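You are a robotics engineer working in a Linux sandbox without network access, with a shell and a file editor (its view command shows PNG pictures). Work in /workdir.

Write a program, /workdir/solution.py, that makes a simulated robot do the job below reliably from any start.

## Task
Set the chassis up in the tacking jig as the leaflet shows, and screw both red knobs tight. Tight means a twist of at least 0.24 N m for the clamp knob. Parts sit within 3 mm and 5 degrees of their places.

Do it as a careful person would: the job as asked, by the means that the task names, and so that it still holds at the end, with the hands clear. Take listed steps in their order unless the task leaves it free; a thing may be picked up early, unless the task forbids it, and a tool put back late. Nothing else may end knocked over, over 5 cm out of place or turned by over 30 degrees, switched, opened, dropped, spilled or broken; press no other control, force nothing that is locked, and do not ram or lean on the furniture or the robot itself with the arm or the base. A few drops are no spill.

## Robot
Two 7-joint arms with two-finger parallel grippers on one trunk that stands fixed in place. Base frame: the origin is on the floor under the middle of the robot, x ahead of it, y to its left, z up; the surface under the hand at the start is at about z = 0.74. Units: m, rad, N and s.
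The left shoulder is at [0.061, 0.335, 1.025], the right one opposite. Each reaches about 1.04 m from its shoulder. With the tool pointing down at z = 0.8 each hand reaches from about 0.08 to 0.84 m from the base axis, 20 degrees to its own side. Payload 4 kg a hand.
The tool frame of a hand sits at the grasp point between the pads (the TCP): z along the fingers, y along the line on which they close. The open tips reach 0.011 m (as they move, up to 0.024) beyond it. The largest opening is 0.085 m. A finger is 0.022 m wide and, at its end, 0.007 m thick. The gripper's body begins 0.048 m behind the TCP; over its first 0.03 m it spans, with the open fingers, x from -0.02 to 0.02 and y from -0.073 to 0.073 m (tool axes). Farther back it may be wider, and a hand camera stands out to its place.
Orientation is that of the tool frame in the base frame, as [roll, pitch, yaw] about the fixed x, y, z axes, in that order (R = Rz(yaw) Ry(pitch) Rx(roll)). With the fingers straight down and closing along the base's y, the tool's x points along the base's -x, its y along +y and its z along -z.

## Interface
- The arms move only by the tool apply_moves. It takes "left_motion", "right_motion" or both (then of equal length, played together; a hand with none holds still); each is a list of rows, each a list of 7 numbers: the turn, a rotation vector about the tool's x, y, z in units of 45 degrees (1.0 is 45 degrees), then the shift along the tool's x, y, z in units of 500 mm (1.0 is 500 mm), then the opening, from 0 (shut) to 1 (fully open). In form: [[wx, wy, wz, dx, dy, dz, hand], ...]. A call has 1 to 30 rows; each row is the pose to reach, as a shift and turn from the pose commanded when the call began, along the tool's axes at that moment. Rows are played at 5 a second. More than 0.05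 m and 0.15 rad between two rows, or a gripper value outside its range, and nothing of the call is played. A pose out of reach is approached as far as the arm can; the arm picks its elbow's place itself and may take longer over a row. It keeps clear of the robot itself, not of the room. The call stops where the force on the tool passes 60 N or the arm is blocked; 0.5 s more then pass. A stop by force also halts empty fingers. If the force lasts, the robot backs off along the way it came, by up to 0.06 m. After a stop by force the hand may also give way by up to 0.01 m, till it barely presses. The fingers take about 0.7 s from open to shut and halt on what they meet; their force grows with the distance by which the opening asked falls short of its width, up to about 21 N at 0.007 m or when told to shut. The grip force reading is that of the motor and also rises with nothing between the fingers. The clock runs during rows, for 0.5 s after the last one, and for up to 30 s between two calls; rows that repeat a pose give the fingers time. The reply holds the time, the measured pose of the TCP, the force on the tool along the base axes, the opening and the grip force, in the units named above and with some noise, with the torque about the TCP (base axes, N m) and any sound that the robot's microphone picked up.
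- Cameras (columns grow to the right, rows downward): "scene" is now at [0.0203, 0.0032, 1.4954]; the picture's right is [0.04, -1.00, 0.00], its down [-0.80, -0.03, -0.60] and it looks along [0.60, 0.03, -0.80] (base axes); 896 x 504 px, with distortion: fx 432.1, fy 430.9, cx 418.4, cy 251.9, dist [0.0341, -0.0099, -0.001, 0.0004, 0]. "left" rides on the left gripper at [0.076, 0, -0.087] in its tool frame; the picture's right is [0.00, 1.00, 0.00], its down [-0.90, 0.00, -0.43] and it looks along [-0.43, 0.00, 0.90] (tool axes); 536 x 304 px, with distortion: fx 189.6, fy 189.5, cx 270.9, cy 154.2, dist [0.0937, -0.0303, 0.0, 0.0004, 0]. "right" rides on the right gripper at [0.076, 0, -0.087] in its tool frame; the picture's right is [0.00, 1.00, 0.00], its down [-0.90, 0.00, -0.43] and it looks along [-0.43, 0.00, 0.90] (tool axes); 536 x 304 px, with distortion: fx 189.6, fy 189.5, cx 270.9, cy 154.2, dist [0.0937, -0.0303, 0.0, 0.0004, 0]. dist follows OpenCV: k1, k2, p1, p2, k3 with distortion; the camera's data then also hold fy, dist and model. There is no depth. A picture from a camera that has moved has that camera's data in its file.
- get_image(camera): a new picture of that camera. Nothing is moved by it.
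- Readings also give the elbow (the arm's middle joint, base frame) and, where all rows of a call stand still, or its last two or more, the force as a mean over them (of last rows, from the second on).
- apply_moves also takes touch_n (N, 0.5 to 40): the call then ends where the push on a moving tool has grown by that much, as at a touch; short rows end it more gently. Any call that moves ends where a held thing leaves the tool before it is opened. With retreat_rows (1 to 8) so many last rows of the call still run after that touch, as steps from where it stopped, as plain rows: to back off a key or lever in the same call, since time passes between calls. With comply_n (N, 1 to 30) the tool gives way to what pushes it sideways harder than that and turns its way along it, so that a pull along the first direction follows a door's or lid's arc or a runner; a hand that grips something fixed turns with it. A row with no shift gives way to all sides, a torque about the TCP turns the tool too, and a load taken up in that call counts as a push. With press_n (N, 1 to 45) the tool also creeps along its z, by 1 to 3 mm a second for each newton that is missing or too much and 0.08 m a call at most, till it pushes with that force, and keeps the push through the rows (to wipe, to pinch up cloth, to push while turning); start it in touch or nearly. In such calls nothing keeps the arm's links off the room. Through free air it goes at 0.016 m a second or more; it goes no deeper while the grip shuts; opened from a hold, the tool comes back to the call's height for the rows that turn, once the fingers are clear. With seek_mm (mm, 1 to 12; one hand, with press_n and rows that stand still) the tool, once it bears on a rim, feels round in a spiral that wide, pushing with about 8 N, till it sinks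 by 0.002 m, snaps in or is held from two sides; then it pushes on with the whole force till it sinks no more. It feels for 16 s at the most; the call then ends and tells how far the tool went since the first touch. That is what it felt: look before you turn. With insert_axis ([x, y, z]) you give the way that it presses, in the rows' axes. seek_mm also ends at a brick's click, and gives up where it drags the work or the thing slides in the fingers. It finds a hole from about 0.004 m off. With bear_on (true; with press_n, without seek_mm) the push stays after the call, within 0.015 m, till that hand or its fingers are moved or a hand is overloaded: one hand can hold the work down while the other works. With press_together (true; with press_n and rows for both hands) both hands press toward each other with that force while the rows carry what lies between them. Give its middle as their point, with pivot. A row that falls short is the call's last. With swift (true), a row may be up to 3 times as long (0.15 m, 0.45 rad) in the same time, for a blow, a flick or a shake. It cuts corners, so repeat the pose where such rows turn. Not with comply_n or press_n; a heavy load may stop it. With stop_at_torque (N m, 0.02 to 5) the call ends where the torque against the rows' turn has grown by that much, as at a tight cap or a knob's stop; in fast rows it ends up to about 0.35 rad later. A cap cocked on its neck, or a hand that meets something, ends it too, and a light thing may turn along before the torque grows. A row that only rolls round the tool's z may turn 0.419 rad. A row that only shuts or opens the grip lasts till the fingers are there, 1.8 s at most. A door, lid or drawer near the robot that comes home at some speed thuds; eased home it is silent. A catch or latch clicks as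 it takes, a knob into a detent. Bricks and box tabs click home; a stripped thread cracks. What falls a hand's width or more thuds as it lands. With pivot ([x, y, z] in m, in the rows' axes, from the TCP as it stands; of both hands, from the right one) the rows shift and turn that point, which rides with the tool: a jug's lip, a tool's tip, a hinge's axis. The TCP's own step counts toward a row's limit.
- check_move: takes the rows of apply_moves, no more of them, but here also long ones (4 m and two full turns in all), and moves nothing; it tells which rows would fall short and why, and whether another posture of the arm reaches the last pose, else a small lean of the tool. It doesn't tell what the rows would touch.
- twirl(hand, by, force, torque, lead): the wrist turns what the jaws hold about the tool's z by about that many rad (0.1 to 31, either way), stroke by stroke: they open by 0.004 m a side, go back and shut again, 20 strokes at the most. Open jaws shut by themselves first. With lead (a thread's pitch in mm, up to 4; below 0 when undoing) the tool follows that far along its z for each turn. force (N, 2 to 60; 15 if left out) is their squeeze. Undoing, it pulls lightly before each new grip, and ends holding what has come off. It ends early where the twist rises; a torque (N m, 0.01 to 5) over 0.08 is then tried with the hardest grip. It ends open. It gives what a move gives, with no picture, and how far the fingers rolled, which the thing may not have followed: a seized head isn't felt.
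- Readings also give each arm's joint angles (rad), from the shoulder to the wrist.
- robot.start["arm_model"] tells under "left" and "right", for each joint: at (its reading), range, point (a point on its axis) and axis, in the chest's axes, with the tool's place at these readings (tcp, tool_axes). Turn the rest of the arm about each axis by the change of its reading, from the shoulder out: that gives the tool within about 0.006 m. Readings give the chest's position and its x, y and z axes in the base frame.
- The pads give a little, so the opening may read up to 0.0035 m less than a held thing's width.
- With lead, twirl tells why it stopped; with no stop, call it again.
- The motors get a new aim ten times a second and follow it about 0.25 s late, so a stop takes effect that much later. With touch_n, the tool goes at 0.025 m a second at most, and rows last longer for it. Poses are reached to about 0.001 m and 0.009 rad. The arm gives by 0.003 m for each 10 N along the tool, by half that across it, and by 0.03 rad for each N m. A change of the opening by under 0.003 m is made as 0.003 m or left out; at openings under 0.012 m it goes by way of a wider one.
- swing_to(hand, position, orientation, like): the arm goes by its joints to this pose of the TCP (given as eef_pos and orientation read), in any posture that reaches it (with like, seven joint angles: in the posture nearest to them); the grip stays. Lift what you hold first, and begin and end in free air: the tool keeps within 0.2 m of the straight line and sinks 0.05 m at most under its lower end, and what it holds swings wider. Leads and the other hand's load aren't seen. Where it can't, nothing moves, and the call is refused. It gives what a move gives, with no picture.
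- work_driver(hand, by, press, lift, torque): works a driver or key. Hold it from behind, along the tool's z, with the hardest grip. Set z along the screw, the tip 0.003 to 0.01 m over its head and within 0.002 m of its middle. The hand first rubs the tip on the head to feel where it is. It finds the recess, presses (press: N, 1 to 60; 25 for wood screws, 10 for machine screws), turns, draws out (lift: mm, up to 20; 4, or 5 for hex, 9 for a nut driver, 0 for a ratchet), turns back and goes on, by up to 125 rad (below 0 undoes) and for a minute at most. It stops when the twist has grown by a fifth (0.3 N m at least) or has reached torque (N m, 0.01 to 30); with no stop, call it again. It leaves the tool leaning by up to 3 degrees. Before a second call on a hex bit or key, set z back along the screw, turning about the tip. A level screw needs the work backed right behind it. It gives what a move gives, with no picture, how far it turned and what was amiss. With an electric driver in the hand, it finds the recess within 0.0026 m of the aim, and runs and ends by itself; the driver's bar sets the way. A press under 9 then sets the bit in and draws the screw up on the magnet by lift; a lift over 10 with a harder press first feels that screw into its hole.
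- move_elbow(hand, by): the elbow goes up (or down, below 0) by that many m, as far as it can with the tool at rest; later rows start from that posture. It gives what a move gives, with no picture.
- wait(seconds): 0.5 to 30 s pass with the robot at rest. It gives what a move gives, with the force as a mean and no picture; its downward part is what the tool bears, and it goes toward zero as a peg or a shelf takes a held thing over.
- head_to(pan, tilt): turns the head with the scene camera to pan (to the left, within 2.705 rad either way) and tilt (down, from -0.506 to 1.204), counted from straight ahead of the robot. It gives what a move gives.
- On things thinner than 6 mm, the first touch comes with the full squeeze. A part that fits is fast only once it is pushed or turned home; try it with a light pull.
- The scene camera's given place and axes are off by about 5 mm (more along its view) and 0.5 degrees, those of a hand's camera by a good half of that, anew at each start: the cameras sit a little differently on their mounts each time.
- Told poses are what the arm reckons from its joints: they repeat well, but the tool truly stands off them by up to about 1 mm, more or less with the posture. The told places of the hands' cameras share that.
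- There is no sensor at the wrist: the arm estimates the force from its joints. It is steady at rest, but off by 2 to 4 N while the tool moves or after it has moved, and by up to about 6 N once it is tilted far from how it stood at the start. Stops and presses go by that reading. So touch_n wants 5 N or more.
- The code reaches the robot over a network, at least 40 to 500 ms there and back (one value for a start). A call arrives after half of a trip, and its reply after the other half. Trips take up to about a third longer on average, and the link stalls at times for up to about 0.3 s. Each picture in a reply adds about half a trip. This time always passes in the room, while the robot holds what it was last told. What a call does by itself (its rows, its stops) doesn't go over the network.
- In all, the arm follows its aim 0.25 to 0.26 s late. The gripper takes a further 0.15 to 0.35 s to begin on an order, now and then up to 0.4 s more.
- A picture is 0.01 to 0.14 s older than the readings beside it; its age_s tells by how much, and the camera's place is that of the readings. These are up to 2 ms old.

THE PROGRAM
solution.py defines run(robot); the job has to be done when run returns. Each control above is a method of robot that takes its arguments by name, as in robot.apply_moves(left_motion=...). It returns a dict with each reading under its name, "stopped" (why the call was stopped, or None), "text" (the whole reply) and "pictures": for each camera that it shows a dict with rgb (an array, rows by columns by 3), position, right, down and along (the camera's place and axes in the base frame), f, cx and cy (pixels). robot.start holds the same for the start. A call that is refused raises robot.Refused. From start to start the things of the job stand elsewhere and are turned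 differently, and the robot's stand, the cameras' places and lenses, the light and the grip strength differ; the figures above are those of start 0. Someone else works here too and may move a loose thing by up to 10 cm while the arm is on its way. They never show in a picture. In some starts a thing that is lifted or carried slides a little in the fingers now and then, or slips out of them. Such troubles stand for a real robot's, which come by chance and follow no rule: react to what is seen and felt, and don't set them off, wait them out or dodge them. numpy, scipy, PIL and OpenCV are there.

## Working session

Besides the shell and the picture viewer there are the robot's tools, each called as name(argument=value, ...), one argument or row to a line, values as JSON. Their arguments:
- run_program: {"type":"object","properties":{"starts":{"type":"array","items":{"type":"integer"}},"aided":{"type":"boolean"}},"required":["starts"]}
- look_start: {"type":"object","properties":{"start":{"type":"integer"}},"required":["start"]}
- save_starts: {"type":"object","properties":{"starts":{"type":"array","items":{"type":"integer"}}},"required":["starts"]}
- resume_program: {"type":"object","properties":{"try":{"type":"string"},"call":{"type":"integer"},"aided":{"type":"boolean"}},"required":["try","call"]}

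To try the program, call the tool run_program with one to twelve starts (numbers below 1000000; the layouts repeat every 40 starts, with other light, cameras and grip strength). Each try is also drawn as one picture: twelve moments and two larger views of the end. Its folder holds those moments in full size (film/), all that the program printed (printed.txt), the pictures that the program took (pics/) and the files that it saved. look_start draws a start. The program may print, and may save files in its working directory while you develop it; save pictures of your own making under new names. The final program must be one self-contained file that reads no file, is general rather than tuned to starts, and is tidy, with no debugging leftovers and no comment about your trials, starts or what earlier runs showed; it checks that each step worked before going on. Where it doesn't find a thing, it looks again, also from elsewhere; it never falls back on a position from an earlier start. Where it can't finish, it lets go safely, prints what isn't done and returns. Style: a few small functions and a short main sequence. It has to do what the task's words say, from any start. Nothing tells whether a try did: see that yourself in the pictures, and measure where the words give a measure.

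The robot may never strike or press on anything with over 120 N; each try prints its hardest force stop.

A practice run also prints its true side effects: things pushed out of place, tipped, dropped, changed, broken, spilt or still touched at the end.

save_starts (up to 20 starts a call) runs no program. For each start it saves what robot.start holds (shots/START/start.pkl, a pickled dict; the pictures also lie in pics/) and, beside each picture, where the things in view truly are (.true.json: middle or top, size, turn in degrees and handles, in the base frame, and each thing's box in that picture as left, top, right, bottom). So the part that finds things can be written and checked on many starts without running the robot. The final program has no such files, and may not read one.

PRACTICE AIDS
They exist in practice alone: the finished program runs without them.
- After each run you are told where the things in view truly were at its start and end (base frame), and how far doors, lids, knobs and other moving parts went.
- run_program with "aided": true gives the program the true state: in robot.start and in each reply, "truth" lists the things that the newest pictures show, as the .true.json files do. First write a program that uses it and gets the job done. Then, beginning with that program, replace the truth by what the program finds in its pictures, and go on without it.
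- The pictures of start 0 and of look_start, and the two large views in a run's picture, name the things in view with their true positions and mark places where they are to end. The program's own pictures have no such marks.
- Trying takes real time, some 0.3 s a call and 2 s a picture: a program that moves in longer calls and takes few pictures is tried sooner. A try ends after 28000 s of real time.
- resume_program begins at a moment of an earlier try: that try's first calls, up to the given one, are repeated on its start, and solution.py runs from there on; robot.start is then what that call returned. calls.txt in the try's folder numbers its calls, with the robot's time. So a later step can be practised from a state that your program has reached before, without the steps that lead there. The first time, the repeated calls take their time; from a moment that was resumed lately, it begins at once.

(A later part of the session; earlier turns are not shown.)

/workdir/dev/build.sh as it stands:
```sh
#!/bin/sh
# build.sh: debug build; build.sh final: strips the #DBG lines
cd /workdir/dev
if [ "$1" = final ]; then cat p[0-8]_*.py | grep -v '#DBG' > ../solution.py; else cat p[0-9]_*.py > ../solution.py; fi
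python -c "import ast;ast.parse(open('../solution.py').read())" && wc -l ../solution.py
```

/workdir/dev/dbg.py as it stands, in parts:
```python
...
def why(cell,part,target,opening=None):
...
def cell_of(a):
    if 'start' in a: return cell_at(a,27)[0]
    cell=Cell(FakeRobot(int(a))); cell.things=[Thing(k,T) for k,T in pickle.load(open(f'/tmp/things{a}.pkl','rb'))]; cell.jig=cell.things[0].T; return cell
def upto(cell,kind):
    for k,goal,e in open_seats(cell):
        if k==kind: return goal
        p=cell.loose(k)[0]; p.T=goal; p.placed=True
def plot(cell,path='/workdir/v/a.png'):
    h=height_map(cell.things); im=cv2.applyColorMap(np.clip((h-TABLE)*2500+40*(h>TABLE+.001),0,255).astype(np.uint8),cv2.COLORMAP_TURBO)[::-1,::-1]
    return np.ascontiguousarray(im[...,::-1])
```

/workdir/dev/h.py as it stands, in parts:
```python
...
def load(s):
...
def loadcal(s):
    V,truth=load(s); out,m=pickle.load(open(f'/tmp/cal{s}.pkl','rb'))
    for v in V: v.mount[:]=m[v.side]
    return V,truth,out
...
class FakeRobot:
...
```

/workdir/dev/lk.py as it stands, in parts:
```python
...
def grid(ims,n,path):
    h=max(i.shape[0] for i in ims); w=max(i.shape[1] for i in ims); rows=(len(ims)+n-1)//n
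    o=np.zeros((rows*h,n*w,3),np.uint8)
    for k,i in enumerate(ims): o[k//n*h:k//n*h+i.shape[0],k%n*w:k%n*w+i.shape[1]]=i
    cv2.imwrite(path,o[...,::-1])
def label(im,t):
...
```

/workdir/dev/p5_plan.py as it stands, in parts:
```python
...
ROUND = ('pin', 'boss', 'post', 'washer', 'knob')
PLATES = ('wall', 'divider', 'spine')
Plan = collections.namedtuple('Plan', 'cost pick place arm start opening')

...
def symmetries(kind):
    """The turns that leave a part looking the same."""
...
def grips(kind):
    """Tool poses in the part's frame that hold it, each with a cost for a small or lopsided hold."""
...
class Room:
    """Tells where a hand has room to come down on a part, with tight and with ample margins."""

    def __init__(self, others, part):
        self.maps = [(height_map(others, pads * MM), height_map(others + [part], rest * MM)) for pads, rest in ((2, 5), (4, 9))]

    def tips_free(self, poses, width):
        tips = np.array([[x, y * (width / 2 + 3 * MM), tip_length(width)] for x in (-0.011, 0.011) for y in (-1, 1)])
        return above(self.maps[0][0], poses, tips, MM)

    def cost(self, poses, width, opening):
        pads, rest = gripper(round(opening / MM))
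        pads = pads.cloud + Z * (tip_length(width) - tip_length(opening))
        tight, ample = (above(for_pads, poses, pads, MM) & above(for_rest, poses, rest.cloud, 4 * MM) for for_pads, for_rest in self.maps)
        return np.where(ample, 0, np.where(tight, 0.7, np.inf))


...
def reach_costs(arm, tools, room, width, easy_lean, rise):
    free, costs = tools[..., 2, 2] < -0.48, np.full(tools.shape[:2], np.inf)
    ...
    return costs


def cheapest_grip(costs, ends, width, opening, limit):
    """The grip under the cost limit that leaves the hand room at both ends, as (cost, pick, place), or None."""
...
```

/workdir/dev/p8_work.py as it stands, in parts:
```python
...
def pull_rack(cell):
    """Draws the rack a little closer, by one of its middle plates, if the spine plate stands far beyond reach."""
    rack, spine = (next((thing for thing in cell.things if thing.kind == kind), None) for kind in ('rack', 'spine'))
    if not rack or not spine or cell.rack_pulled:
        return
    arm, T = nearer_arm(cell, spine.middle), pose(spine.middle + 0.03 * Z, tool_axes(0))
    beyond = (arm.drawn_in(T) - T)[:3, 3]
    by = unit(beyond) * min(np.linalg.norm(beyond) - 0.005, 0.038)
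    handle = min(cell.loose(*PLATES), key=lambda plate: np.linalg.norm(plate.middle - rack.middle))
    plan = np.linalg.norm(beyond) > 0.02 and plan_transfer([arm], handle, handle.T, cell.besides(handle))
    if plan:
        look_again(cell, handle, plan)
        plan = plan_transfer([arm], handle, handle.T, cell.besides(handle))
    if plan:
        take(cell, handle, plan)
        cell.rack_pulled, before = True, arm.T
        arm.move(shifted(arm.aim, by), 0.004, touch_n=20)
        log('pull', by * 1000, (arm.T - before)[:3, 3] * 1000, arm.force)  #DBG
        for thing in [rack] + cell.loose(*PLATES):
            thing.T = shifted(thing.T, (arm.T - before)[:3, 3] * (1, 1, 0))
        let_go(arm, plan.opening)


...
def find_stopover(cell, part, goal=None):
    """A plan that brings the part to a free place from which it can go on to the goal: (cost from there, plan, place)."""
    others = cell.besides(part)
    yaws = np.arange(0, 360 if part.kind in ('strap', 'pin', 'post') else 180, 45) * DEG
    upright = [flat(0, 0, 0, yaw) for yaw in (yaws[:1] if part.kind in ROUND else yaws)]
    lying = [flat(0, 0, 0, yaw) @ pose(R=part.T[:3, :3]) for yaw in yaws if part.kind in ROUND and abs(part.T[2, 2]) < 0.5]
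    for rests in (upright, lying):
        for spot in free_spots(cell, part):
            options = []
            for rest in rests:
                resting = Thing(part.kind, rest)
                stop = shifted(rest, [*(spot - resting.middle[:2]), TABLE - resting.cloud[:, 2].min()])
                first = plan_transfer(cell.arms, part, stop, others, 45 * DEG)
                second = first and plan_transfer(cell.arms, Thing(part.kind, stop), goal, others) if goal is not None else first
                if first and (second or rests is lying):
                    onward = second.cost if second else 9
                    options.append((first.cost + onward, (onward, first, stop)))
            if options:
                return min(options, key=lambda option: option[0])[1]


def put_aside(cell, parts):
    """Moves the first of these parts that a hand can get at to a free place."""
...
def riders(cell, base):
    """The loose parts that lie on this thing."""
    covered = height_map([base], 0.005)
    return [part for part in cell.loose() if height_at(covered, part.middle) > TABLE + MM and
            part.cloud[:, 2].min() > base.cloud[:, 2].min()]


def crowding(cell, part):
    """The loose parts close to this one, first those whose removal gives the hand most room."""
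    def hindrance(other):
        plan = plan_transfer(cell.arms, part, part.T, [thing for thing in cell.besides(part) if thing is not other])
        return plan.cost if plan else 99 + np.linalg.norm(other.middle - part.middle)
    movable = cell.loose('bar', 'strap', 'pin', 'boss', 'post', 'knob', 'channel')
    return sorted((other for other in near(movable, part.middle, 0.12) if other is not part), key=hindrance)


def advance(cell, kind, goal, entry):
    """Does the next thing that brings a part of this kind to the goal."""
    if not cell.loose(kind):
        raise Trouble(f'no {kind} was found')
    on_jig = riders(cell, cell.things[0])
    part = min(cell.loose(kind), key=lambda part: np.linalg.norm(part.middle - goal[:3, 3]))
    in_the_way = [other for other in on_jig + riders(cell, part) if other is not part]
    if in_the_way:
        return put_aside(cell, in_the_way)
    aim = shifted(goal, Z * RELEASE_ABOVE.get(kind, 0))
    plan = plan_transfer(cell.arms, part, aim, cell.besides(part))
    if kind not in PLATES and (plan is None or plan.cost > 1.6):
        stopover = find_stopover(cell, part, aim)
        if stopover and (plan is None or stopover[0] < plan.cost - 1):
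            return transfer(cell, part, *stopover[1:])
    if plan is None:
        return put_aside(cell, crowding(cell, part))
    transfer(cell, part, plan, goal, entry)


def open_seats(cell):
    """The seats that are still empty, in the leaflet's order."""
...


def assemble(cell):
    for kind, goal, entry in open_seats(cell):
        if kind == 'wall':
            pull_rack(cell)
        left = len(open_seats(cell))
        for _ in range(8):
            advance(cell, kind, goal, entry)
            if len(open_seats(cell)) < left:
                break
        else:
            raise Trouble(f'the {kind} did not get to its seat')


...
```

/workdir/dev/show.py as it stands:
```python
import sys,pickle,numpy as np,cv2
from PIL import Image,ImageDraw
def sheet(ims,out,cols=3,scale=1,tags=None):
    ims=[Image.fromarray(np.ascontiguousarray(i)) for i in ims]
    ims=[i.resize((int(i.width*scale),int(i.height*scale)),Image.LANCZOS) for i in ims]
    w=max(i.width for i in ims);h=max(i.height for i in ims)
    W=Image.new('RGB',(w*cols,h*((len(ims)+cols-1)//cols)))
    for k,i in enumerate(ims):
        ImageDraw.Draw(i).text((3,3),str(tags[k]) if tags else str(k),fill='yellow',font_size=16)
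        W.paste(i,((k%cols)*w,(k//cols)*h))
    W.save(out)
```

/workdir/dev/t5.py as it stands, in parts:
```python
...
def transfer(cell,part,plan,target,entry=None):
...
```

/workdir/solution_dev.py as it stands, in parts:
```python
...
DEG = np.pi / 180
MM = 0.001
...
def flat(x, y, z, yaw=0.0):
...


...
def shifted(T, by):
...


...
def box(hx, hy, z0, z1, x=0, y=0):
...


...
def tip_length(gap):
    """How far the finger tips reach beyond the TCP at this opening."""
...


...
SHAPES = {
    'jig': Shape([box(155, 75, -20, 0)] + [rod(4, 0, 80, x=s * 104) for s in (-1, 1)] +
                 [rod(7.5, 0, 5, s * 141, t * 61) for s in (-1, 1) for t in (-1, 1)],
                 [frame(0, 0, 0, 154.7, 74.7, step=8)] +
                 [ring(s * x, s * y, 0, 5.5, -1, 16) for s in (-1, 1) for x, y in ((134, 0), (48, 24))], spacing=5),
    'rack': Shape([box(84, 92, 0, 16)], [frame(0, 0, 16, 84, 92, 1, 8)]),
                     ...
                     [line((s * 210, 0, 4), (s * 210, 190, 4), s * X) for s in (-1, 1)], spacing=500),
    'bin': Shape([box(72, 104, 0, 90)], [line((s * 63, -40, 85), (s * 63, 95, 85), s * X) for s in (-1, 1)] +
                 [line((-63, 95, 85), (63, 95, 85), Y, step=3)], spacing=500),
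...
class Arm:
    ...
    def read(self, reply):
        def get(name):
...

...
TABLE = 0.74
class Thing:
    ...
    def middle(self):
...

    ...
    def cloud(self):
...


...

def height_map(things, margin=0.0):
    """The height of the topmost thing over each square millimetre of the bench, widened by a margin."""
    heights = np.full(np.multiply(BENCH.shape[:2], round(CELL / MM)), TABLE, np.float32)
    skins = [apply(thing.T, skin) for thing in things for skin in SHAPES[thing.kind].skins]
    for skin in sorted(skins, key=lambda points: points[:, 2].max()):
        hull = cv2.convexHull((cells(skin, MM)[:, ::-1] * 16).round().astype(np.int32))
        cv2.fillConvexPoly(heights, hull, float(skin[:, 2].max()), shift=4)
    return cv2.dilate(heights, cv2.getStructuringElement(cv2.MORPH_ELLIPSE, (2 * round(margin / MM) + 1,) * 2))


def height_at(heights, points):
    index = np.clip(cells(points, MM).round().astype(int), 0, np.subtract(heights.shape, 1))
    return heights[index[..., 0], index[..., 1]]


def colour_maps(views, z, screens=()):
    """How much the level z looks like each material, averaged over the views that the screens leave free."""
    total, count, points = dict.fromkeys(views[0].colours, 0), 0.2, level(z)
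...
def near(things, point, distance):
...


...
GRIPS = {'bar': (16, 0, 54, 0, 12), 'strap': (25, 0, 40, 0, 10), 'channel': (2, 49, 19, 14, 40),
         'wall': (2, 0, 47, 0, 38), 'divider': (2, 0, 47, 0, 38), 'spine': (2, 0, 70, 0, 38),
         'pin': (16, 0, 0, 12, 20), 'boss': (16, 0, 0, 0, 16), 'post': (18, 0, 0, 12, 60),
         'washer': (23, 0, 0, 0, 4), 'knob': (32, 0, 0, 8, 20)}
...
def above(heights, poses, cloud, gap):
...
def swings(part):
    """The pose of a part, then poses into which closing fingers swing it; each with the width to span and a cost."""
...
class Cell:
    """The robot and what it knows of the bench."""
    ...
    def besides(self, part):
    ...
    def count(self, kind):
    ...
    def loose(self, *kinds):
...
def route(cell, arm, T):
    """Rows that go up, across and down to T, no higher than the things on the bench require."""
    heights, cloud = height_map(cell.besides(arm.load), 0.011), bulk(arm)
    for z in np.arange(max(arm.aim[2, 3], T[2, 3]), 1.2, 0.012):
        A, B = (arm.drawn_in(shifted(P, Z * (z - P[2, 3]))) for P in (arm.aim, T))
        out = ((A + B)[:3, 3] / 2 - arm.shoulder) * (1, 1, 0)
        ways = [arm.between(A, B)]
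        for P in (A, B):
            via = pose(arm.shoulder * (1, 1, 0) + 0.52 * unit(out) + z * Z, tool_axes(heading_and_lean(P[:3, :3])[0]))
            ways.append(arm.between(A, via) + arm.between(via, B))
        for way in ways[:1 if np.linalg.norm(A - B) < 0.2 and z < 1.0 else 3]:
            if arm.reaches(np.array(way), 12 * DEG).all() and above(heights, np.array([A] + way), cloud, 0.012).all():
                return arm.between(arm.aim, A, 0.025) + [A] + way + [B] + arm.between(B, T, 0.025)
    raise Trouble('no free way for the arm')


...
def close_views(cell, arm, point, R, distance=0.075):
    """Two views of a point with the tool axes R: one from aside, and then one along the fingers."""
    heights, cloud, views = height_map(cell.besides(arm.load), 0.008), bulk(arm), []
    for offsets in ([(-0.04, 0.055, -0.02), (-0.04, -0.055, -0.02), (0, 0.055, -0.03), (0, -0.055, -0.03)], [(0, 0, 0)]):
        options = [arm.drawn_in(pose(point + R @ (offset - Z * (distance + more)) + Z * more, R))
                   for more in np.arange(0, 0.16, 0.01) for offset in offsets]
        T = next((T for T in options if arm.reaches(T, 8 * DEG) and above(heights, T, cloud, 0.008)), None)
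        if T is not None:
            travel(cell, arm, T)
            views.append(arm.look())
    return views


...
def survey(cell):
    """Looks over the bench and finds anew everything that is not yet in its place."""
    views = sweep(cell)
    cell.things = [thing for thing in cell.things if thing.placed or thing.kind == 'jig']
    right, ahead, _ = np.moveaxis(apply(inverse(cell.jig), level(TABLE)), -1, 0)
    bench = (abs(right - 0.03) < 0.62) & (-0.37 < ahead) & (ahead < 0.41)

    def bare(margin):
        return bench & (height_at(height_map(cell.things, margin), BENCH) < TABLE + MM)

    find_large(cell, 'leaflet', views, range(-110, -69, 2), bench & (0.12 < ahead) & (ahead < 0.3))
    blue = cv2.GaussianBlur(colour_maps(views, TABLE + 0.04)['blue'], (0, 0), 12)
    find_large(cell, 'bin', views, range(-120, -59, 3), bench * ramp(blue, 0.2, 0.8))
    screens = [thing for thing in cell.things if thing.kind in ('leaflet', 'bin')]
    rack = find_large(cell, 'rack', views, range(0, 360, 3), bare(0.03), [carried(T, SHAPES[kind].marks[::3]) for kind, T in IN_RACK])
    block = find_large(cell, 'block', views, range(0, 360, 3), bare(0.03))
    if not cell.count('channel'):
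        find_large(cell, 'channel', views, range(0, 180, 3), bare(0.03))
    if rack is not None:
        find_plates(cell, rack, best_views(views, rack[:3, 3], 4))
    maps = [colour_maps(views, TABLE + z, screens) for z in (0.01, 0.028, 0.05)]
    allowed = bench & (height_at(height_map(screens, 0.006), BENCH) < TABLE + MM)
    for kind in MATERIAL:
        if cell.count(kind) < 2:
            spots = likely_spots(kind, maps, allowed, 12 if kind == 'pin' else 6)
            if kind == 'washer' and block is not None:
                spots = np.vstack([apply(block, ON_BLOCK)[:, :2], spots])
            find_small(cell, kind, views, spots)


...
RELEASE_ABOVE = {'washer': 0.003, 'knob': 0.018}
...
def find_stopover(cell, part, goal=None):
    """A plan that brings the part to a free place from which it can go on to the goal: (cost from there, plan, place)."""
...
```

View /workdir/v/a.png

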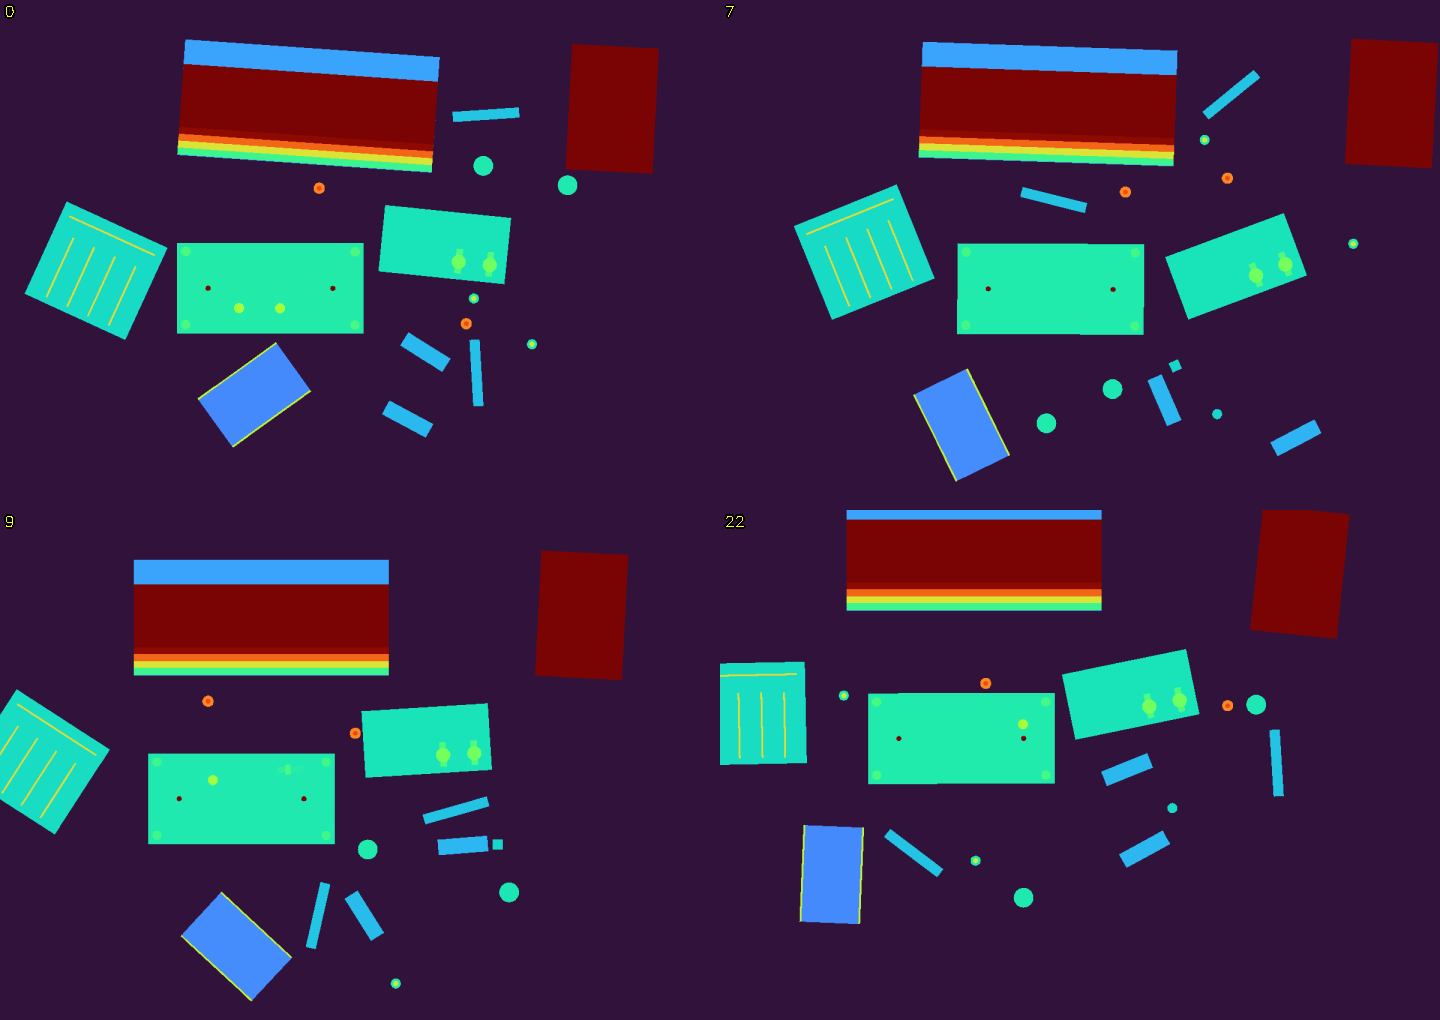

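```bash
cd /workdir/dev; cat > ed.py <<'E'
def sub(f,a,b):
    import glob
    f=glob.glob(f'/workdir/dev/{f}_*.py')[0]; s=open(f).read(); assert s.count(a)==1,(f,a,s.count(a)); open(f,'w').write(s.replace(a,b))
E
python - <<'E'
from ed import sub
sub('p5',"(1 if top - foot < 0.02 else 2) * MM","(1 if top - foot < 0.02 else 3) * MM")
sub('p5',"(abs(on_pad[..., 0]) < 9.5 * MM) & (abs(on_pad[..., 2] + 0.019) < 0.0178)","(abs(on_pad[..., 0]) < 0.01) & (abs(on_pad[..., 2] + 0.019) < 0.018)")
sub('p5',"count > 0.35 * ample","count > 0.24 * ample")
sub('p5',"np.argsort(bound)[:600]","np.argsort(bound)[:3000]")
sub('p5','''def plan_transfer(arms, part, target, others, easy_lean=30 * DEG):
    """The easiest way for one of the arms to take the part and set it down at the target, or None."""''','''def release_height(kind, entry):
    """How far above its target a part leaves the fingers, or a knob meets its stud."""
    return entry if kind == 'knob' and entry else 0.003 if kind in ('boss', 'washer') else 0


def plan_transfer(arms, part, target, others, entry=None):
    """The easiest way for an arm to take the part to the target, or None. A seat has an entry height, the table none."""''')
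sub('p5',"""    if kind == 'knob' and target[2, 3] > TABLE + 0.05:
        costs = np.where((poses[:, 2, 2] < -np.cos(5 * DEG)) & (abs(poses[:, 0, 3]) < 2 * MM), costs, np.inf)
""","""    if kind == 'knob' and entry:
        on_axis = abs(poses[:, 0, 3] + (poses[:, 2, 3] - 0.014) * poses[:, 0, 2]) < MM
        costs = np.where(on_axis & (poses[:, 2, 2] < -np.cos(8 * DEG)), costs + (poses[:, 0, 2] / 0.07) ** 2, np.inf)
    easy_lean, way_in = (30 * DEG, entry - release_height(kind, entry) + 0.006) if entry else (45 * DEG, 0.02)
    target = shifted(target, Z * release_height(kind, entry))
""")
sub('p5',"width, easy_lean, 0.045)","width, easy_lean, way_in)")
sub('p8',"RELEASE_ABOVE = {'washer': 0.003, 'knob': 0.018}\n","")
sub('p8',"""    above_seat = RELEASE_ABOVE.get(part.kind, 0) if entry else 0
""","")
sub('p8',"plan_transfer([plan.arm], part, shifted(target, Z * above_seat), cell.besides(part), 30 * DEG if entry else 45 * DEG)","plan_transfer([plan.arm], part, target, cell.besides(part), entry)")
sub('p8',"entry - above_seat)","entry - release_height(part.kind, entry))")
sub('p8',"    arm.load.T = target\n","    arm.load.T = shifted(target, Z * min(TABLE - Thing(arm.load.kind, target).cloud[:, 2].min(), 0) * (target[2, 3] < TABLE + 0.005))\n")
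sub('p8',"def find_stopover(cell, part, goal=None):","def find_stopover(cell, part, goal=None, entry=None):")
sub('p8',"stop, others, 45 * DEG)","stop, others)")
sub('p8',"Thing(part.kind, stop), goal, others)","Thing(part.kind, stop), goal, others, entry)")
sub('p8',"""    aim = shifted(goal, Z * RELEASE_ABOVE.get(kind, 0))
    plan = plan_transfer(cell.arms, part, aim, cell.besides(part))""","""    plan = plan_transfer(cell.arms, part, goal, cell.besides(part), entry)""")
sub('p8',"find_stopover(cell, part, aim)","find_stopover(cell, part, goal, entry)")
sub('p8',"plan.cost > 1.6","plan.cost > 2")
E
cat > t4b.py <<'E'
from lk import *
import h
h.log=lambda *a:None
for s in [int(a) for a in sys.argv[1:]]:
    V,truth,out=loadcal(s); cell=Cell(FakeRobot(s)); cell.jig=pickle.load(open(f'/tmp/things{s}.pkl','rb'))[0][1]; cell.things=[Thing('jig',cell.jig)]
    h.sweep=lambda cell:[v for v in V if v.tag=='survey']
    h.close_views=lambda cell,arm,p,R,d=0:[v for v in V if v.tag in('survey','cal')]
    survey(cell); pickle.dump([(t.kind,t.T) for t in cell.things],open(f'/tmp/things{s}.pkl','wb'))
    print(s,len(cell.things),[f"{t['kind']} {t['centre']}" for t in truth if t['kind'] in GRIPS and min([np.linalg.norm(u.middle-t['centre']) for u in cell.things if u.kind==t['kind']]+[1])>0.005])
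E
(python t4b.py 0 5 7 9 10 15 > /tmp/a.txt 2>&1 &  python t4b.py 18 22 24 25 26 38 39 > /tmp/b.txt 2>&1; wait); cat /tmp/a.txt /tmp/b.txt
(python t5.py 012_start2 0 5 7 9 10 15 > /tmp/a.txt 2>&1 &  python t5.py 18 22 24 25 26 38 39 > /tmp/b.txt 2>&1; wait); cat /tmp/a.txt /tmp/b.txt
```

```text
0 25 []
5 25 []
7 25 []
9 25 ['post [0.729, -0.09, 0.775]']
10 25 []
15 25 []
18 25 []
22 24 []
24 25 []
25 25 []
26 25 []
38 25 []
39 25 []
012_start2 25
  bar right cost 1.36 lean 22 22 swing 0 from [0.791 0.002 0.746] to [ 0.383 -0.072  0.74 ] tilt 0 stop 2.7s
  knob right cost 0.65 lean 22 22 swing 0 from [ 0.87  -0.315  0.749] to [0.461 0.    0.74 ] tilt 0 stop 0.5s
  9s
0 25
  boss left cost 0.10 lean -0 0 swing 0 from [0.588 0.035 0.768] to [ 0.485 -0.069  0.74 ] tilt 0 stop 0.2s
  boss left cost 0.16 lean 0 0 swing 0 from [0.588 0.103 0.767] to [ 0.392 -0.045  0.74 ] tilt 0 stop 0.2s
  bar right cost 7.57 lean 38 38 swing 45 from [ 0.91  -0.309  0.746] to [0.332 0.234 0.74 ] tilt 0 stop 2.9s
  knob right cost 0.29 lean 15 15 swing 0 from [ 0.825 -0.304  0.749] to [0.461 0.    0.74 ] tilt 0 stop 0.5s
  8s
5 25
  boss right cost 5.79 lean -37 52 swing 15 from [ 0.827 -0.311  0.748] to [0.485 0.036 0.74 ] tilt 0 stop 6.3s
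  bar right cost 4.78 lean 22 22 swing 30 from [ 0.856 -0.299  0.746] to [0.386 0.102 0.74 ] tilt 0 stop 3.8s
  pin right cost 6.48 lean -15 -15 swing 45 from [ 0.634 -0.156  0.748] to [0.4   0.052 0.748] tilt 90 stop 5.3s
  pin right cost 7.60 lean 53 -37 swing 45 from [0.419 0.063 0.748] to [0.353 0.003 0.74 ] tilt 0 stop 0.7s
  pin right cost 2.22 lean 38 38 swing 0 from [ 0.915 -0.181  0.762] to [0.419 0.063 0.74 ] tilt 0 stop 0.7s
  22s
7 25
  bar right cost 6.74 lean 30 30 swing 45 from [ 0.944 -0.351  0.745] to [0.473 0.    0.74 ] tilt 0 stop 3.7s
  boss right cost 4.22 lean -44 45 swing 0 from [ 0.492 -0.258  0.746] to [0.461 0.003 0.74 ] tilt 0 stop 1.0s
  9s
9 25
  boss left cost 0.06 lean 0 0 swing 0 from [0.651 0.146 0.768] to [0.473 0.033 0.74 ] tilt 0 stop 0.2s
  pin left cost 3.70 lean -30 60 swing 0 from [0.493 0.114 0.748] to [ 0.497 -0.048  0.74 ] tilt 0 stop 0.9s
  TROUBLE a part is out of reach or has too little room around it post [array([0.782, 0.154, 0.774]), array([0.661, 0.247, 0.747])]
  7s
10 25
  boss left cost 0.19 lean 0 0 swing 0 from [0.649 0.07  0.767] to [0.461 0.015 0.74 ] tilt 0 stop 0.2s
  boss right cost 0.11 lean 0 0 swing 0 from [ 0.65  -0.041  0.768] to [0.392 0.006 0.74 ] tilt 0 stop 0.2s
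  spine left cost 0.59 lean 4 4 swing 2 from [0.79  0.344 0.767] to [ 0.672 -0.     0.77 ] tilt 0 SEAT 0.2s
  post right cost 1.15 lean 30 30 swing 0 from [ 0.921 -0.355  0.774] to [0.461 0.    0.74 ] tilt 0 stop 0.5s
  knob right cost 0.44 lean 15 15 swing 0 from [ 0.795 -0.032  0.749] to [0.461 0.    0.74 ] tilt 0 stop 0.5s
  5s
15 25
  TROUBLE a part is out of reach or has too little room around it strap [array([ 0.874, -0.384,  0.745])]
  10s
18 25
  spine left cost 0.58 lean 4 4 swing 2 from [0.792 0.287 0.767] to [ 0.62  -0.049  0.77 ] tilt 0 SEAT 1.0s
  knob right cost 0.87 lean 23 22 swing 0 from [ 0.872 -0.394  0.75 ] to [0.461 0.    0.74 ] tilt 0 stop 0.5s
  7s
22 24
  boss left cost 3.48 lean 45 45 swing 0 from [ 0.744 -0.004  0.768] to [0.533 0.    0.74 ] tilt 0 stop 1.3s
  pull [-0.038 -0.006  0.   ]
  spine left cost 0.73 lean 7 7 swing 2 from [0.789 0.444 0.767] to [0.721 0.099 0.77 ] tilt 0 SEAT 0.3s
  knob right cost 3.74 lean 8 7 swing 0 from [ 0.777 -0.392  0.749] to [ 0.721 -0.005  0.822] tilt 0 SEAT 0.5s
  6s
24 25
  pull [-0.038  0.     0.   ]
  spine left cost 1.09 lean 4 4 swing 4 from [0.8   0.335 0.767] to [ 0.671 -0.001  0.77 ] tilt 0 SEAT 0.3s
  post right cost 4.19 lean 60 60 swing 0 from [ 1.017 -0.308  0.774] to [0.461 0.    0.74 ] tilt 0 stop 1.2s
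  knob right cost 0.36 lean 15 15 swing 0 from [ 0.783 -0.036  0.75 ] to [0.461 0.    0.74 ] tilt 0 stop 0.6s
  7s
25 25
  boss left cost 0.10 lean -0 0 swing 0 from [ 0.656 -0.022  0.768] to [ 0.467 -0.066  0.74 ] tilt 0 stop 0.2s
  boss right cost 0.10 lean -0 0 swing 0 from [ 0.474 -0.333  0.76 ] to [ 0.398 -0.051  0.74 ] tilt 0 stop 0.2s
  pin right cost 1.03 lean 23 22 swing 0 from [ 0.898 -0.188  0.762] to [ 0.419 -0.12   0.74 ] tilt 0 stop 0.6s
  post left cost 3.28 lean 45 -45 swing 0 from [ 0.632 -0.171  0.749] to [ 0.473 -0.066  0.74 ] tilt 0 stop 0.5s
  TROUBLE a part is out of reach or has too little room around it strap [array([0.479, 0.013, 0.745]), array([0.728, 0.103, 0.745])]
  26s
26 25
  boss left cost 0.40 lean 3 4 swing 0 from [0.576 0.021 0.765] to [0.38  0.009 0.74 ] tilt 0 stop 0.2s
  pull [-0.028  0.003  0.   ]
  spine left cost 0.56 lean -0 0 swing 2 from [0.785 0.268 0.767] to [ 0.62  -0.051  0.77 ] tilt 0 SEAT 0.2s
  5s
38 25
  boss right cost 0.43 lean 15 15 swing 0 from [ 0.835 -0.316  0.758] to [0.461 0.006 0.74 ] tilt 0 stop 0.2s
  bar right cost 3.99 lean 22 22 swing 15 from [ 0.851 -0.275  0.745] to [ 0.347 -0.015  0.74 ] tilt 0 stop 3.3s
  8s
39 25
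  boss right cost 3.94 lean -30 60 swing 0 from [ 0.708 -0.496  0.748] to [0.461 0.    0.74 ] tilt 0 stop 1.0s
  post right cost 1.13 lean 30 30 swing 0 from [ 0.903 -0.226  0.774] to [0.461 0.    0.74 ] tilt 0 stop 0.5s
  6s
```

```bash
cd /workdir/dev; cat > t7.py <<'E'
from dbg import *
c=cell_of('15'); g=upto(c,'strap'); b=max(c.loose('strap'),key=lambda p:p.middle[0]); print(b.T)
for T,span,e in swings(b):
    print(span,above(height_map(c.besides(b)),T,SHAPES['strap'].cloud,-3*MM)); o=b.T; b.T=T; why(c,b,flat(.4,0,.74),span+.006); b.T=o
ims=[label(cv2.resize(plot(cell_of(a))[100:950,200:1400],None,fx=.6,fy=.6,interpolation=cv2.INTER_AREA),a) for a in ('15','25')]; grid(ims,2,'/workdir/v/a.png')
E
python t7.py | grep -v left
```

```text
[[-0.915  0.402 -0.     0.874]
 [-0.402 -0.915  0.    -0.384]
 [ 0.     0.     1.     0.74 ]
 [ 0.     0.     0.     1.   ]]
0.025 True
right 10868 reach 259 1300 room 0 1259 both 0 rank None
0.03284858351346127 True
right 10868 reach 246 1300 room 0 1259 both 0 rank None
0.03284858351346127 True
right 10868 reach 138 1300 room 0 1259 both 0 rank None
0.04387862045841155 True
right 10868 reach 118 1300 room 0 1259 both 0 rank None
0.04387862045841155 True
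right 10868 reach 135 1300 room 0 1259 both 0 rank None
0.06135533905932737 True
right 10868 reach 0 1300 room 0 1149 both 0 rank None
0.06135533905932737 True
right 10868 reach 169 1300 room 14 1149 both 0 rank None
```

View /workdir/v/a.png

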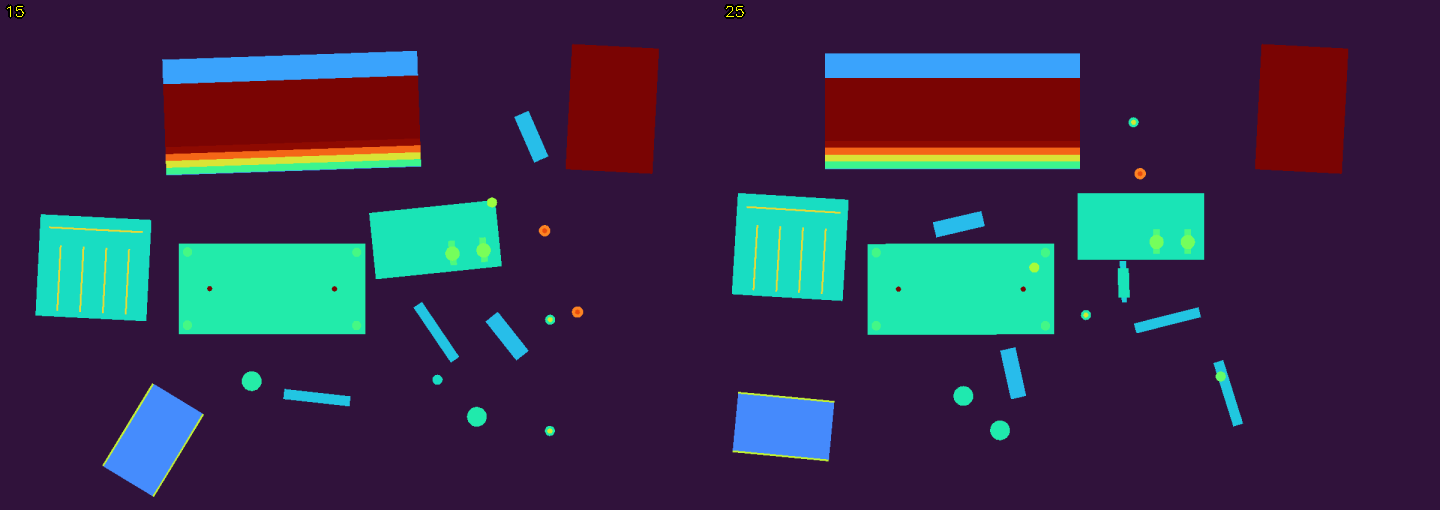

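```bash
cd /workdir/dev; python - <<'E'
from ed import sub
sub('p1',"box(72, 104, 0, 90)","box(68, 102, 0, 90)")
sub('p5','''    """Tells where a hand has room to come down on a part, with tight and with ample margins."""

    def __init__(self, others, part):
        self.maps = [(height_map(others, pads * MM), height_map(others + [part], rest * MM)) for pads, rest in ((2, 5), (4, 9))]
''','''    """Tells where a hand has room to come down on a part; the tighter the margins, the higher the cost."""

    def __init__(self, others, part):
        around, with_part = height_map(others), height_map(others + [part])
        self.maps = [(widened(around, pads * MM), widened(with_part, rest * MM), cost)
                     for pads, rest, cost in ((1, 1, 4), (2, 5, 0.7), (4, 9, 0))]
''')
sub('p5','''        tight, ample = (above(for_pads, poses, pads, MM) & above(for_rest, poses, rest.cloud, 4 * MM) for for_pads, for_rest in self.maps)
        return np.where(ample, 0, np.where(tight, 0.7, np.inf))
''','''        costs, free = np.full(len(poses), np.inf), np.ones(len(poses), bool)
        for for_pads, for_rest, cost in self.maps:
            free[free] = above(for_pads, poses[free], pads, MM) & above(for_rest, poses[free], rest.cloud, 4 * MM)
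            costs[free] = cost
        return costs
''')
sub('p4','''def height_map(things, margin=0.0):
    """The height of the topmost thing over each square millimetre of the bench, widened by a margin."""''','''def height_map(things):
    """The height of the topmost thing over each square millimetre of the bench."""''')
sub('p4','''    return cv2.dilate(heights, cv2.getStr''','''    return heights


def widened(heights, margin):
    return cv2.dilate(heights, cv2.getStr''')
sub('p6',"height_map(cell.besides(arm.load), 0.011)","widened(height_map(cell.besides(arm.load)), 0.011)")
sub('p6',"height_map(cell.besides(arm.load), 0.008)","widened(height_map(cell.besides(arm.load)), 0.008)")
sub('p7',"height_map(cell.things, margin)","widened(height_map(cell.things), margin)")
sub('p7',"height_map(screens, 0.006)","widened(height_map(screens), 0.006)")
sub('p8',"height_map([base], 0.005)","widened(height_map([base]), 0.005)")
s=open('p5_plan.py').read(); i=s.index('def plan_transfer')
s=s[:i]+'''def plan_transfer(arms, part, others, target=None, entry=None):
    """The easiest way for an arm to take the part, and to set it at the target if there is one; None if there is no way.

    A seat in the jig has an entry height, a place on the table has none.
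    """
    kind, width, floor = part.kind, GRIPS[part.kind][0] * MM, height_map(others)
    poses, costs = grips(kind)
    if kind == 'knob' and entry:
        on_axis = abs(poses[:, 0, 3] + (poses[:, 2, 3] - 0.014) * poses[:, 0, 2]) < MM
        costs = np.where(on_axis & (poses[:, 2, 2] < -np.cos(8 * DEG)), costs + (poses[:, 0, 2] / 0.07) ** 2, np.inf)
    at_target = {arm: [] for arm in arms}
    if target is not None:
        easy_lean, way_in = (30 * DEG, entry - release_height(kind, entry) + 0.006) if entry else (45 * DEG, 0.02)
        target = shifted(target, Z * release_height(kind, entry))
        places, room = target @ symmetries(kind) @ poses[:, None], Room(others, Thing(kind, target))
        at_target = {arm: [(places, room, reach_costs(arm, places, room, width, easy_lean, way_in))] for arm in arms}
    best, room = None, Room(others, part)
    for start, span, extra in swings(part):
        if extra >= 2 and kind not in ROUND:
            costs = np.where(abs(poses[:, 0, 3] + tip_length(width) * poses[:, 0, 2]) < 0.013, costs, np.inf)
        if (best and extra >= best.cost) or (extra >= 2 and not above(floor, start, SHAPES[kind].cloud, -3 * MM)):
            continue
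        picks = start @ symmetries(kind) @ poses[:, None]
        for arm in arms:
            ends = [(picks, room, reach_costs(arm, picks, room, width, 45 * DEG, 0.025))] + at_target[arm]
            for opening, tight in ((max(span + 0.011, 0.014), 0), (max(span + 0.006, 0.012), 0.5)):
                found = cheapest_grip(costs + extra + tight, ends, width, opening, best.cost if best else np.inf)
                if found:
                    best = Plan(arm, start, opening, *found)
    return best


def cost_of(plan):
    return plan.cost if plan else 99
'''
s=s.replace("Plan = collections.namedtuple('Plan', 'cost pick place arm start opening')","Plan = collections.namedtuple('Plan', 'arm start opening cost pick place', defaults=[None])")
open('p5_plan.py','w').write(s)
sub('p8',"plan_transfer([plan.arm], part, target, cell.besides(part), entry)","plan_transfer([plan.arm], part, cell.besides(part), target, entry)")
s=open('p8_work.py').read().replace("plan_transfer([arm], handle, handle.T, cell.besides(handle))","plan_transfer([arm], handle, cell.besides(handle))"); open('p8_work.py','w').write(s)
sub('p8',"plan_transfer(cell.arms, part, stop, others)","plan_transfer(cell.arms, part, others, stop)")
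sub('p8',"""                second = first and plan_transfer(cell.arms, Thing(part.kind, stop), goal, others, entry) if goal is not None else first
""","""                second = first and plan_transfer(cell.arms, Thing(part.kind, stop), others, goal, entry)
""")
sub('p8',"""    others = cell.besides(part)
    yaws""","""    others = cell.besides(part)
    if not plan_transfer(cell.arms, part, others):
        return None
    yaws""")
sub('p8',"""        plan = plan_transfer(cell.arms, part, part.T, [thing for thing in cell.besides(part) if thing is not other])
        return plan.cost if plan else 99 + np.linalg.norm(other.middle - part.middle)
""","""        plan = plan_transfer(cell.arms, part, [thing for thing in cell.besides(part) if thing is not other])
        return cost_of(plan) + np.linalg.norm(other.middle - part.middle)
""")
sub('p8',"plan_transfer(cell.arms, part, goal, cell.besides(part), entry)","plan_transfer(cell.arms, part, cell.besides(part), goal, entry)")
sub('p8',"""    if kind not in PLATES and (plan is None or plan.cost > 2):
        stopover = find_stopover(cell, part, goal, entry)
        if stopover and (plan is None or stopover[0] < plan.cost - 1):
            return transfer(cell, part, *stopover[1:])
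    if plan is None:
""","""    stopover = kind not in PLATES and cost_of(plan) > 2 and find_stopover(cell, part, goal, entry)
    if stopover and stopover[0] < cost_of(plan) - 1:
        plan, goal, entry = *stopover[1:], None
    if cost_of(plan) > 4:
        hindering = [other for other, cost in crowding(cell, part) if cost < cost_of(plan_transfer(cell.arms, part, cell.besides(part))) - 2]
        if hindering:
            return put_aside(cell, hindering)
    if plan is None:
""")
sub('p8',"""    \"\"\"The loose parts close to this one, first those whose removal gives the hand most room.\"\"\"
    def hindrance(other):
        plan = plan_transfer(cell.arms, part, [thing for thing in cell.besides(part) if thing is not other])
        return cost_of(plan) + np.linalg.norm(other.middle - part.middle)
    movable = cell.loose('bar', 'strap', 'pin', 'boss', 'post', 'knob', 'channel')
    return sorted((other for other in near(movable, part.middle, 0.12) if other is not part), key=hindrance)
""","""    \"\"\"The loose parts that leave the hand too little room to take this one, the nearest first.\"\"\"
    others = cell.besides(part)
    close = [other for other in near(cell.loose(*MOVABLE), part.middle, 0.12) if other is not part]
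    close.sort(key=lambda other: np.linalg.norm(other.middle - part.middle))
    limit = cost_of(plan_transfer(cell.arms, part, others)) - 2
    for groups in ([[other] for other in close], [close]):
        for group in groups:
            if limit > 0 and cost_of(plan_transfer(cell.arms, part, [thing for thing in others if thing not in group])) < limit:
                return group
    return []


def hemmed_in(cell):
    \"\"\"The loose parts that will be hard to get at once the parts before them are in the jig.\"\"\"
    fixed, built = [thing for thing in cell.things if thing not in cell.loose()], []
    for kind, goal, _ in open_seats(cell):
        for part in near(cell.loose(kind), cell.jig[:3, 3], 0.22) if kind in MOVABLE else ():
            if cost_of(plan_transfer(cell.arms, part, fixed + built)) > cost_of(plan_transfer(cell.arms, part, fixed)) + 1.5:
                yield part
        built.append(Thing(kind, goal))
""")
sub('p8',"""    if cost_of(plan) > 4:
        hindering = [other for other, cost in crowding(cell, part) if cost < cost_of(plan_transfer(cell.arms, part, cell.besides(part))) - 2]
        if hindering:
            return put_aside(cell, hindering)
    if plan is None:
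        return put_aside(cell, crowding(cell, part))
""","""    in_the_way = cost_of(plan) > 3 and crowding(cell, part)
    if in_the_way or not plan:
        return put_aside(cell, in_the_way)
""")
sub('p8',"""    on_jig = riders(cell, cell.things[0])
""","")
sub('p8',"""    in_the_way = [other for other in on_jig + riders(cell, part) if other is not part]
    if in_the_way:""","""    in_the_way = [other for other in riders(cell, cell.things[0]) + riders(cell, part) if other is not part]
    if in_the_way:""")
sub('p8',"""def assemble(cell):
""","""def assemble(cell):
    for part in dict.fromkeys(hemmed_in(cell)):
        put_aside(cell, riders(cell, part) + [part] + crowding(cell, part))
""")
sub('p5',"PLATES = (","MOVABLE = ('bar', 'strap', 'pin', 'boss', 'post', 'knob', 'channel')\nPLATES = (")
E
(python t5.py 012_start2 0 5 7 9 10 15 > /tmp/a.txt 2>&1 &  python t5.py 18 22 24 25 26 38 39 > /tmp/b.txt 2>&1; wait); cat /tmp/a.txt /tmp/b.txt | cut -c1-130
```

```text
012_start2 25
  bar right cost 1.36 lean 22 22 swing 0 from [0.791 0.002 0.746] to [ 0.383 -0.072  0.74 ] tilt 0 stop 4.4s
  knob right cost 0.65 lean 22 22 swing 0 from [ 0.87  -0.315  0.749] to [0.461 0.    0.74 ] tilt 0 stop 0.6s
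  11s
0 25
  boss left cost 0.10 lean -0 0 swing 0 from [0.588 0.035 0.768] to [ 0.485 -0.069  0.74 ] tilt 0 stop 1.5s
  boss left cost 0.16 lean 0 0 swing 0 from [0.588 0.103 0.767] to [ 0.392 -0.045  0.74 ] tilt 0 stop 0.5s
  bar right cost 7.57 lean 38 38 swing 45 from [ 0.91  -0.309  0.746] to [0.332 0.234 0.74 ] tilt 0 stop 4.2s
  knob right cost 0.29 lean 15 15 swing 0 from [ 0.825 -0.304  0.749] to [0.461 0.    0.74 ] tilt 0 stop 0.6s
  11s
5 25
  bar right cost 5.96 lean 22 22 swing 45 from [ 0.856 -0.299  0.746] to [0.437 0.111 0.74 ] tilt 0 stop 5.0s
  post right cost 0.05 lean 0 0 swing 0 from [ 0.618 -0.164  0.774] to [0.482 0.042 0.74 ] tilt 0 stop 7.0s
  pin right cost 3.03 lean -30 60 swing 0 from [ 0.634 -0.156  0.748] to [0.413 0.06  0.74 ] tilt 0 stop 0.6s
  pin right cost 2.22 lean 38 38 swing 0 from [ 0.915 -0.181  0.762] to [0.413 0.06  0.74 ] tilt 0 stop 0.7s
  boss right cost 5.80 lean -37 52 swing 15 from [ 0.827 -0.311  0.748] to [0.413 0.06  0.74 ] tilt 0 stop 1.3s
  21s
7 25
  bar right cost 6.74 lean 30 30 swing 45 from [ 0.944 -0.351  0.745] to [0.473 0.    0.74 ] tilt 0 stop 4.9s
  boss right cost 4.22 lean -44 45 swing 0 from [ 0.492 -0.258  0.746] to [0.461 0.003 0.74 ] tilt 0 stop 1.0s
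  11s
9 25
  boss left cost 0.06 lean 0 0 swing 0 from [0.651 0.146 0.768] to [0.473 0.033 0.74 ] tilt 0 stop 2.4s
  pin left cost 3.70 lean -30 60 swing 0 from [0.493 0.114 0.748] to [ 0.497 -0.048  0.74 ] tilt 0 stop 1.0s
  TROUBLE a part is out of reach or has too little room around it post [array([0.782, 0.154, 0.774]), array([0.661, 0.247, 0.747])
  7s
10 25
  boss left cost 0.19 lean 0 0 swing 0 from [0.649 0.07  0.767] to [0.461 0.015 0.74 ] tilt 0 stop 2.4s
  boss right cost 0.11 lean 0 0 swing 0 from [ 0.65  -0.041  0.768] to [0.392 0.006 0.74 ] tilt 0 stop 0.5s
  spine left cost 0.59 lean 4 4 swing 2 from [0.79  0.344 0.767] to [ 0.672 -0.     0.77 ] tilt 0 SEAT 0.2s
  post right cost 1.15 lean 30 30 swing 0 from [ 0.921 -0.355  0.774] to [0.461 0.    0.74 ] tilt 0 stop 0.5s
  knob right cost 0.44 lean 15 15 swing 0 from [ 0.795 -0.032  0.749] to [0.461 0.    0.74 ] tilt 0 stop 0.6s
  8s
15 25
  strap right cost 11.12 lean 30 30 swing 45 from [ 0.874 -0.384  0.745] to [ 0.446 -0.03   0.74 ] tilt 0 stop 3.7s
  9s
18 25
  spine left cost 0.58 lean 4 4 swing 2 from [0.792 0.287 0.767] to [ 0.62  -0.049  0.77 ] tilt 0 SEAT 1.0s
  knob right cost 0.87 lean 23 22 swing 0 from [ 0.872 -0.394  0.75 ] to [0.461 0.    0.74 ] tilt 0 stop 0.6s
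  9s
22 24
  boss left cost 3.48 lean 45 45 swing 0 from [ 0.744 -0.004  0.768] to [0.533 0.    0.74 ] tilt 0 stop 8.7s
  pull [-0.038 -0.006  0.   ]
  spine left cost 0.73 lean 7 7 swing 2 from [0.789 0.444 0.767] to [0.721 0.099 0.77 ] tilt 0 SEAT 0.3s
  knob right cost 3.74 lean 8 7 swing 0 from [ 0.777 -0.392  0.749] to [ 0.721 -0.005  0.822] tilt 0 SEAT 0.7s
  13s
24 25
  pull [-0.038  0.     0.   ]
  spine left cost 1.09 lean 4 4 swing 4 from [0.8   0.335 0.767] to [ 0.671 -0.001  0.77 ] tilt 0 SEAT 0.3s
  post right cost 4.19 lean 60 60 swing 0 from [ 1.017 -0.308  0.774] to [0.461 0.    0.74 ] tilt 0 stop 1.5s
  knob right cost 0.36 lean 15 15 swing 0 from [ 0.783 -0.036  0.75 ] to [0.461 0.    0.74 ] tilt 0 stop 0.7s
  9s
25 25
  strap left cost 0.52 lean 4 4 swing 0 from [0.728 0.103 0.745] to [ 0.458 -0.102  0.74 ] tilt 0 stop 4.5s
  boss left cost 0.10 lean -0 0 swing 0 from [ 0.656 -0.022  0.768] to [ 0.371 -0.042  0.74 ] tilt 0 stop 0.4s
  boss right cost 0.10 lean -0 0 swing 0 from [ 0.474 -0.333  0.76 ] to [ 0.494 -0.048  0.74 ] tilt 0 stop 0.4s
  pin right cost 0.92 lean 23 22 swing 0 from [ 0.898 -0.188  0.762] to [0.365 0.111 0.74 ] tilt 0 stop 0.6s
  post left cost 3.28 lean 45 -45 swing 0 from [ 0.632 -0.171  0.749] to [ 0.371 -0.042  0.74 ] tilt 0 stop 0.6s
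  10s
26 25
  boss left cost 0.40 lean 3 4 swing 0 from [0.576 0.021 0.765] to [0.38  0.009 0.74 ] tilt 0 stop 2.7s
  pull [-0.028  0.003  0.   ]
  spine left cost 0.56 lean -0 0 swing 2 from [0.785 0.268 0.767] to [ 0.62  -0.051  0.77 ] tilt 0 SEAT 0.2s
  7s
38 25
  boss right cost 0.37 lean 15 15 swing 0 from [ 0.835 -0.316  0.758] to [0.461 0.006 0.74 ] tilt 0 stop 1.5s
  bar right cost 3.99 lean 22 22 swing 15 from [ 0.851 -0.275  0.745] to [ 0.347 -0.015  0.74 ] tilt 0 stop 4.1s
  10s
39 25
  boss right cost 3.94 lean -30 60 swing 0 from [ 0.708 -0.496  0.748] to [0.461 0.    0.74 ] tilt 0 stop 1.2s
  post right cost 1.13 lean 30 30 swing 0 from [ 0.903 -0.226  0.774] to [0.461 0.    0.74 ] tilt 0 stop 0.6s
  7s
```

```bash
cd /workdir/dev; ./build.sh; python -m pyflakes ../solution.py 2>/dev/null | head
```

```text
1401 ../solution.py
```

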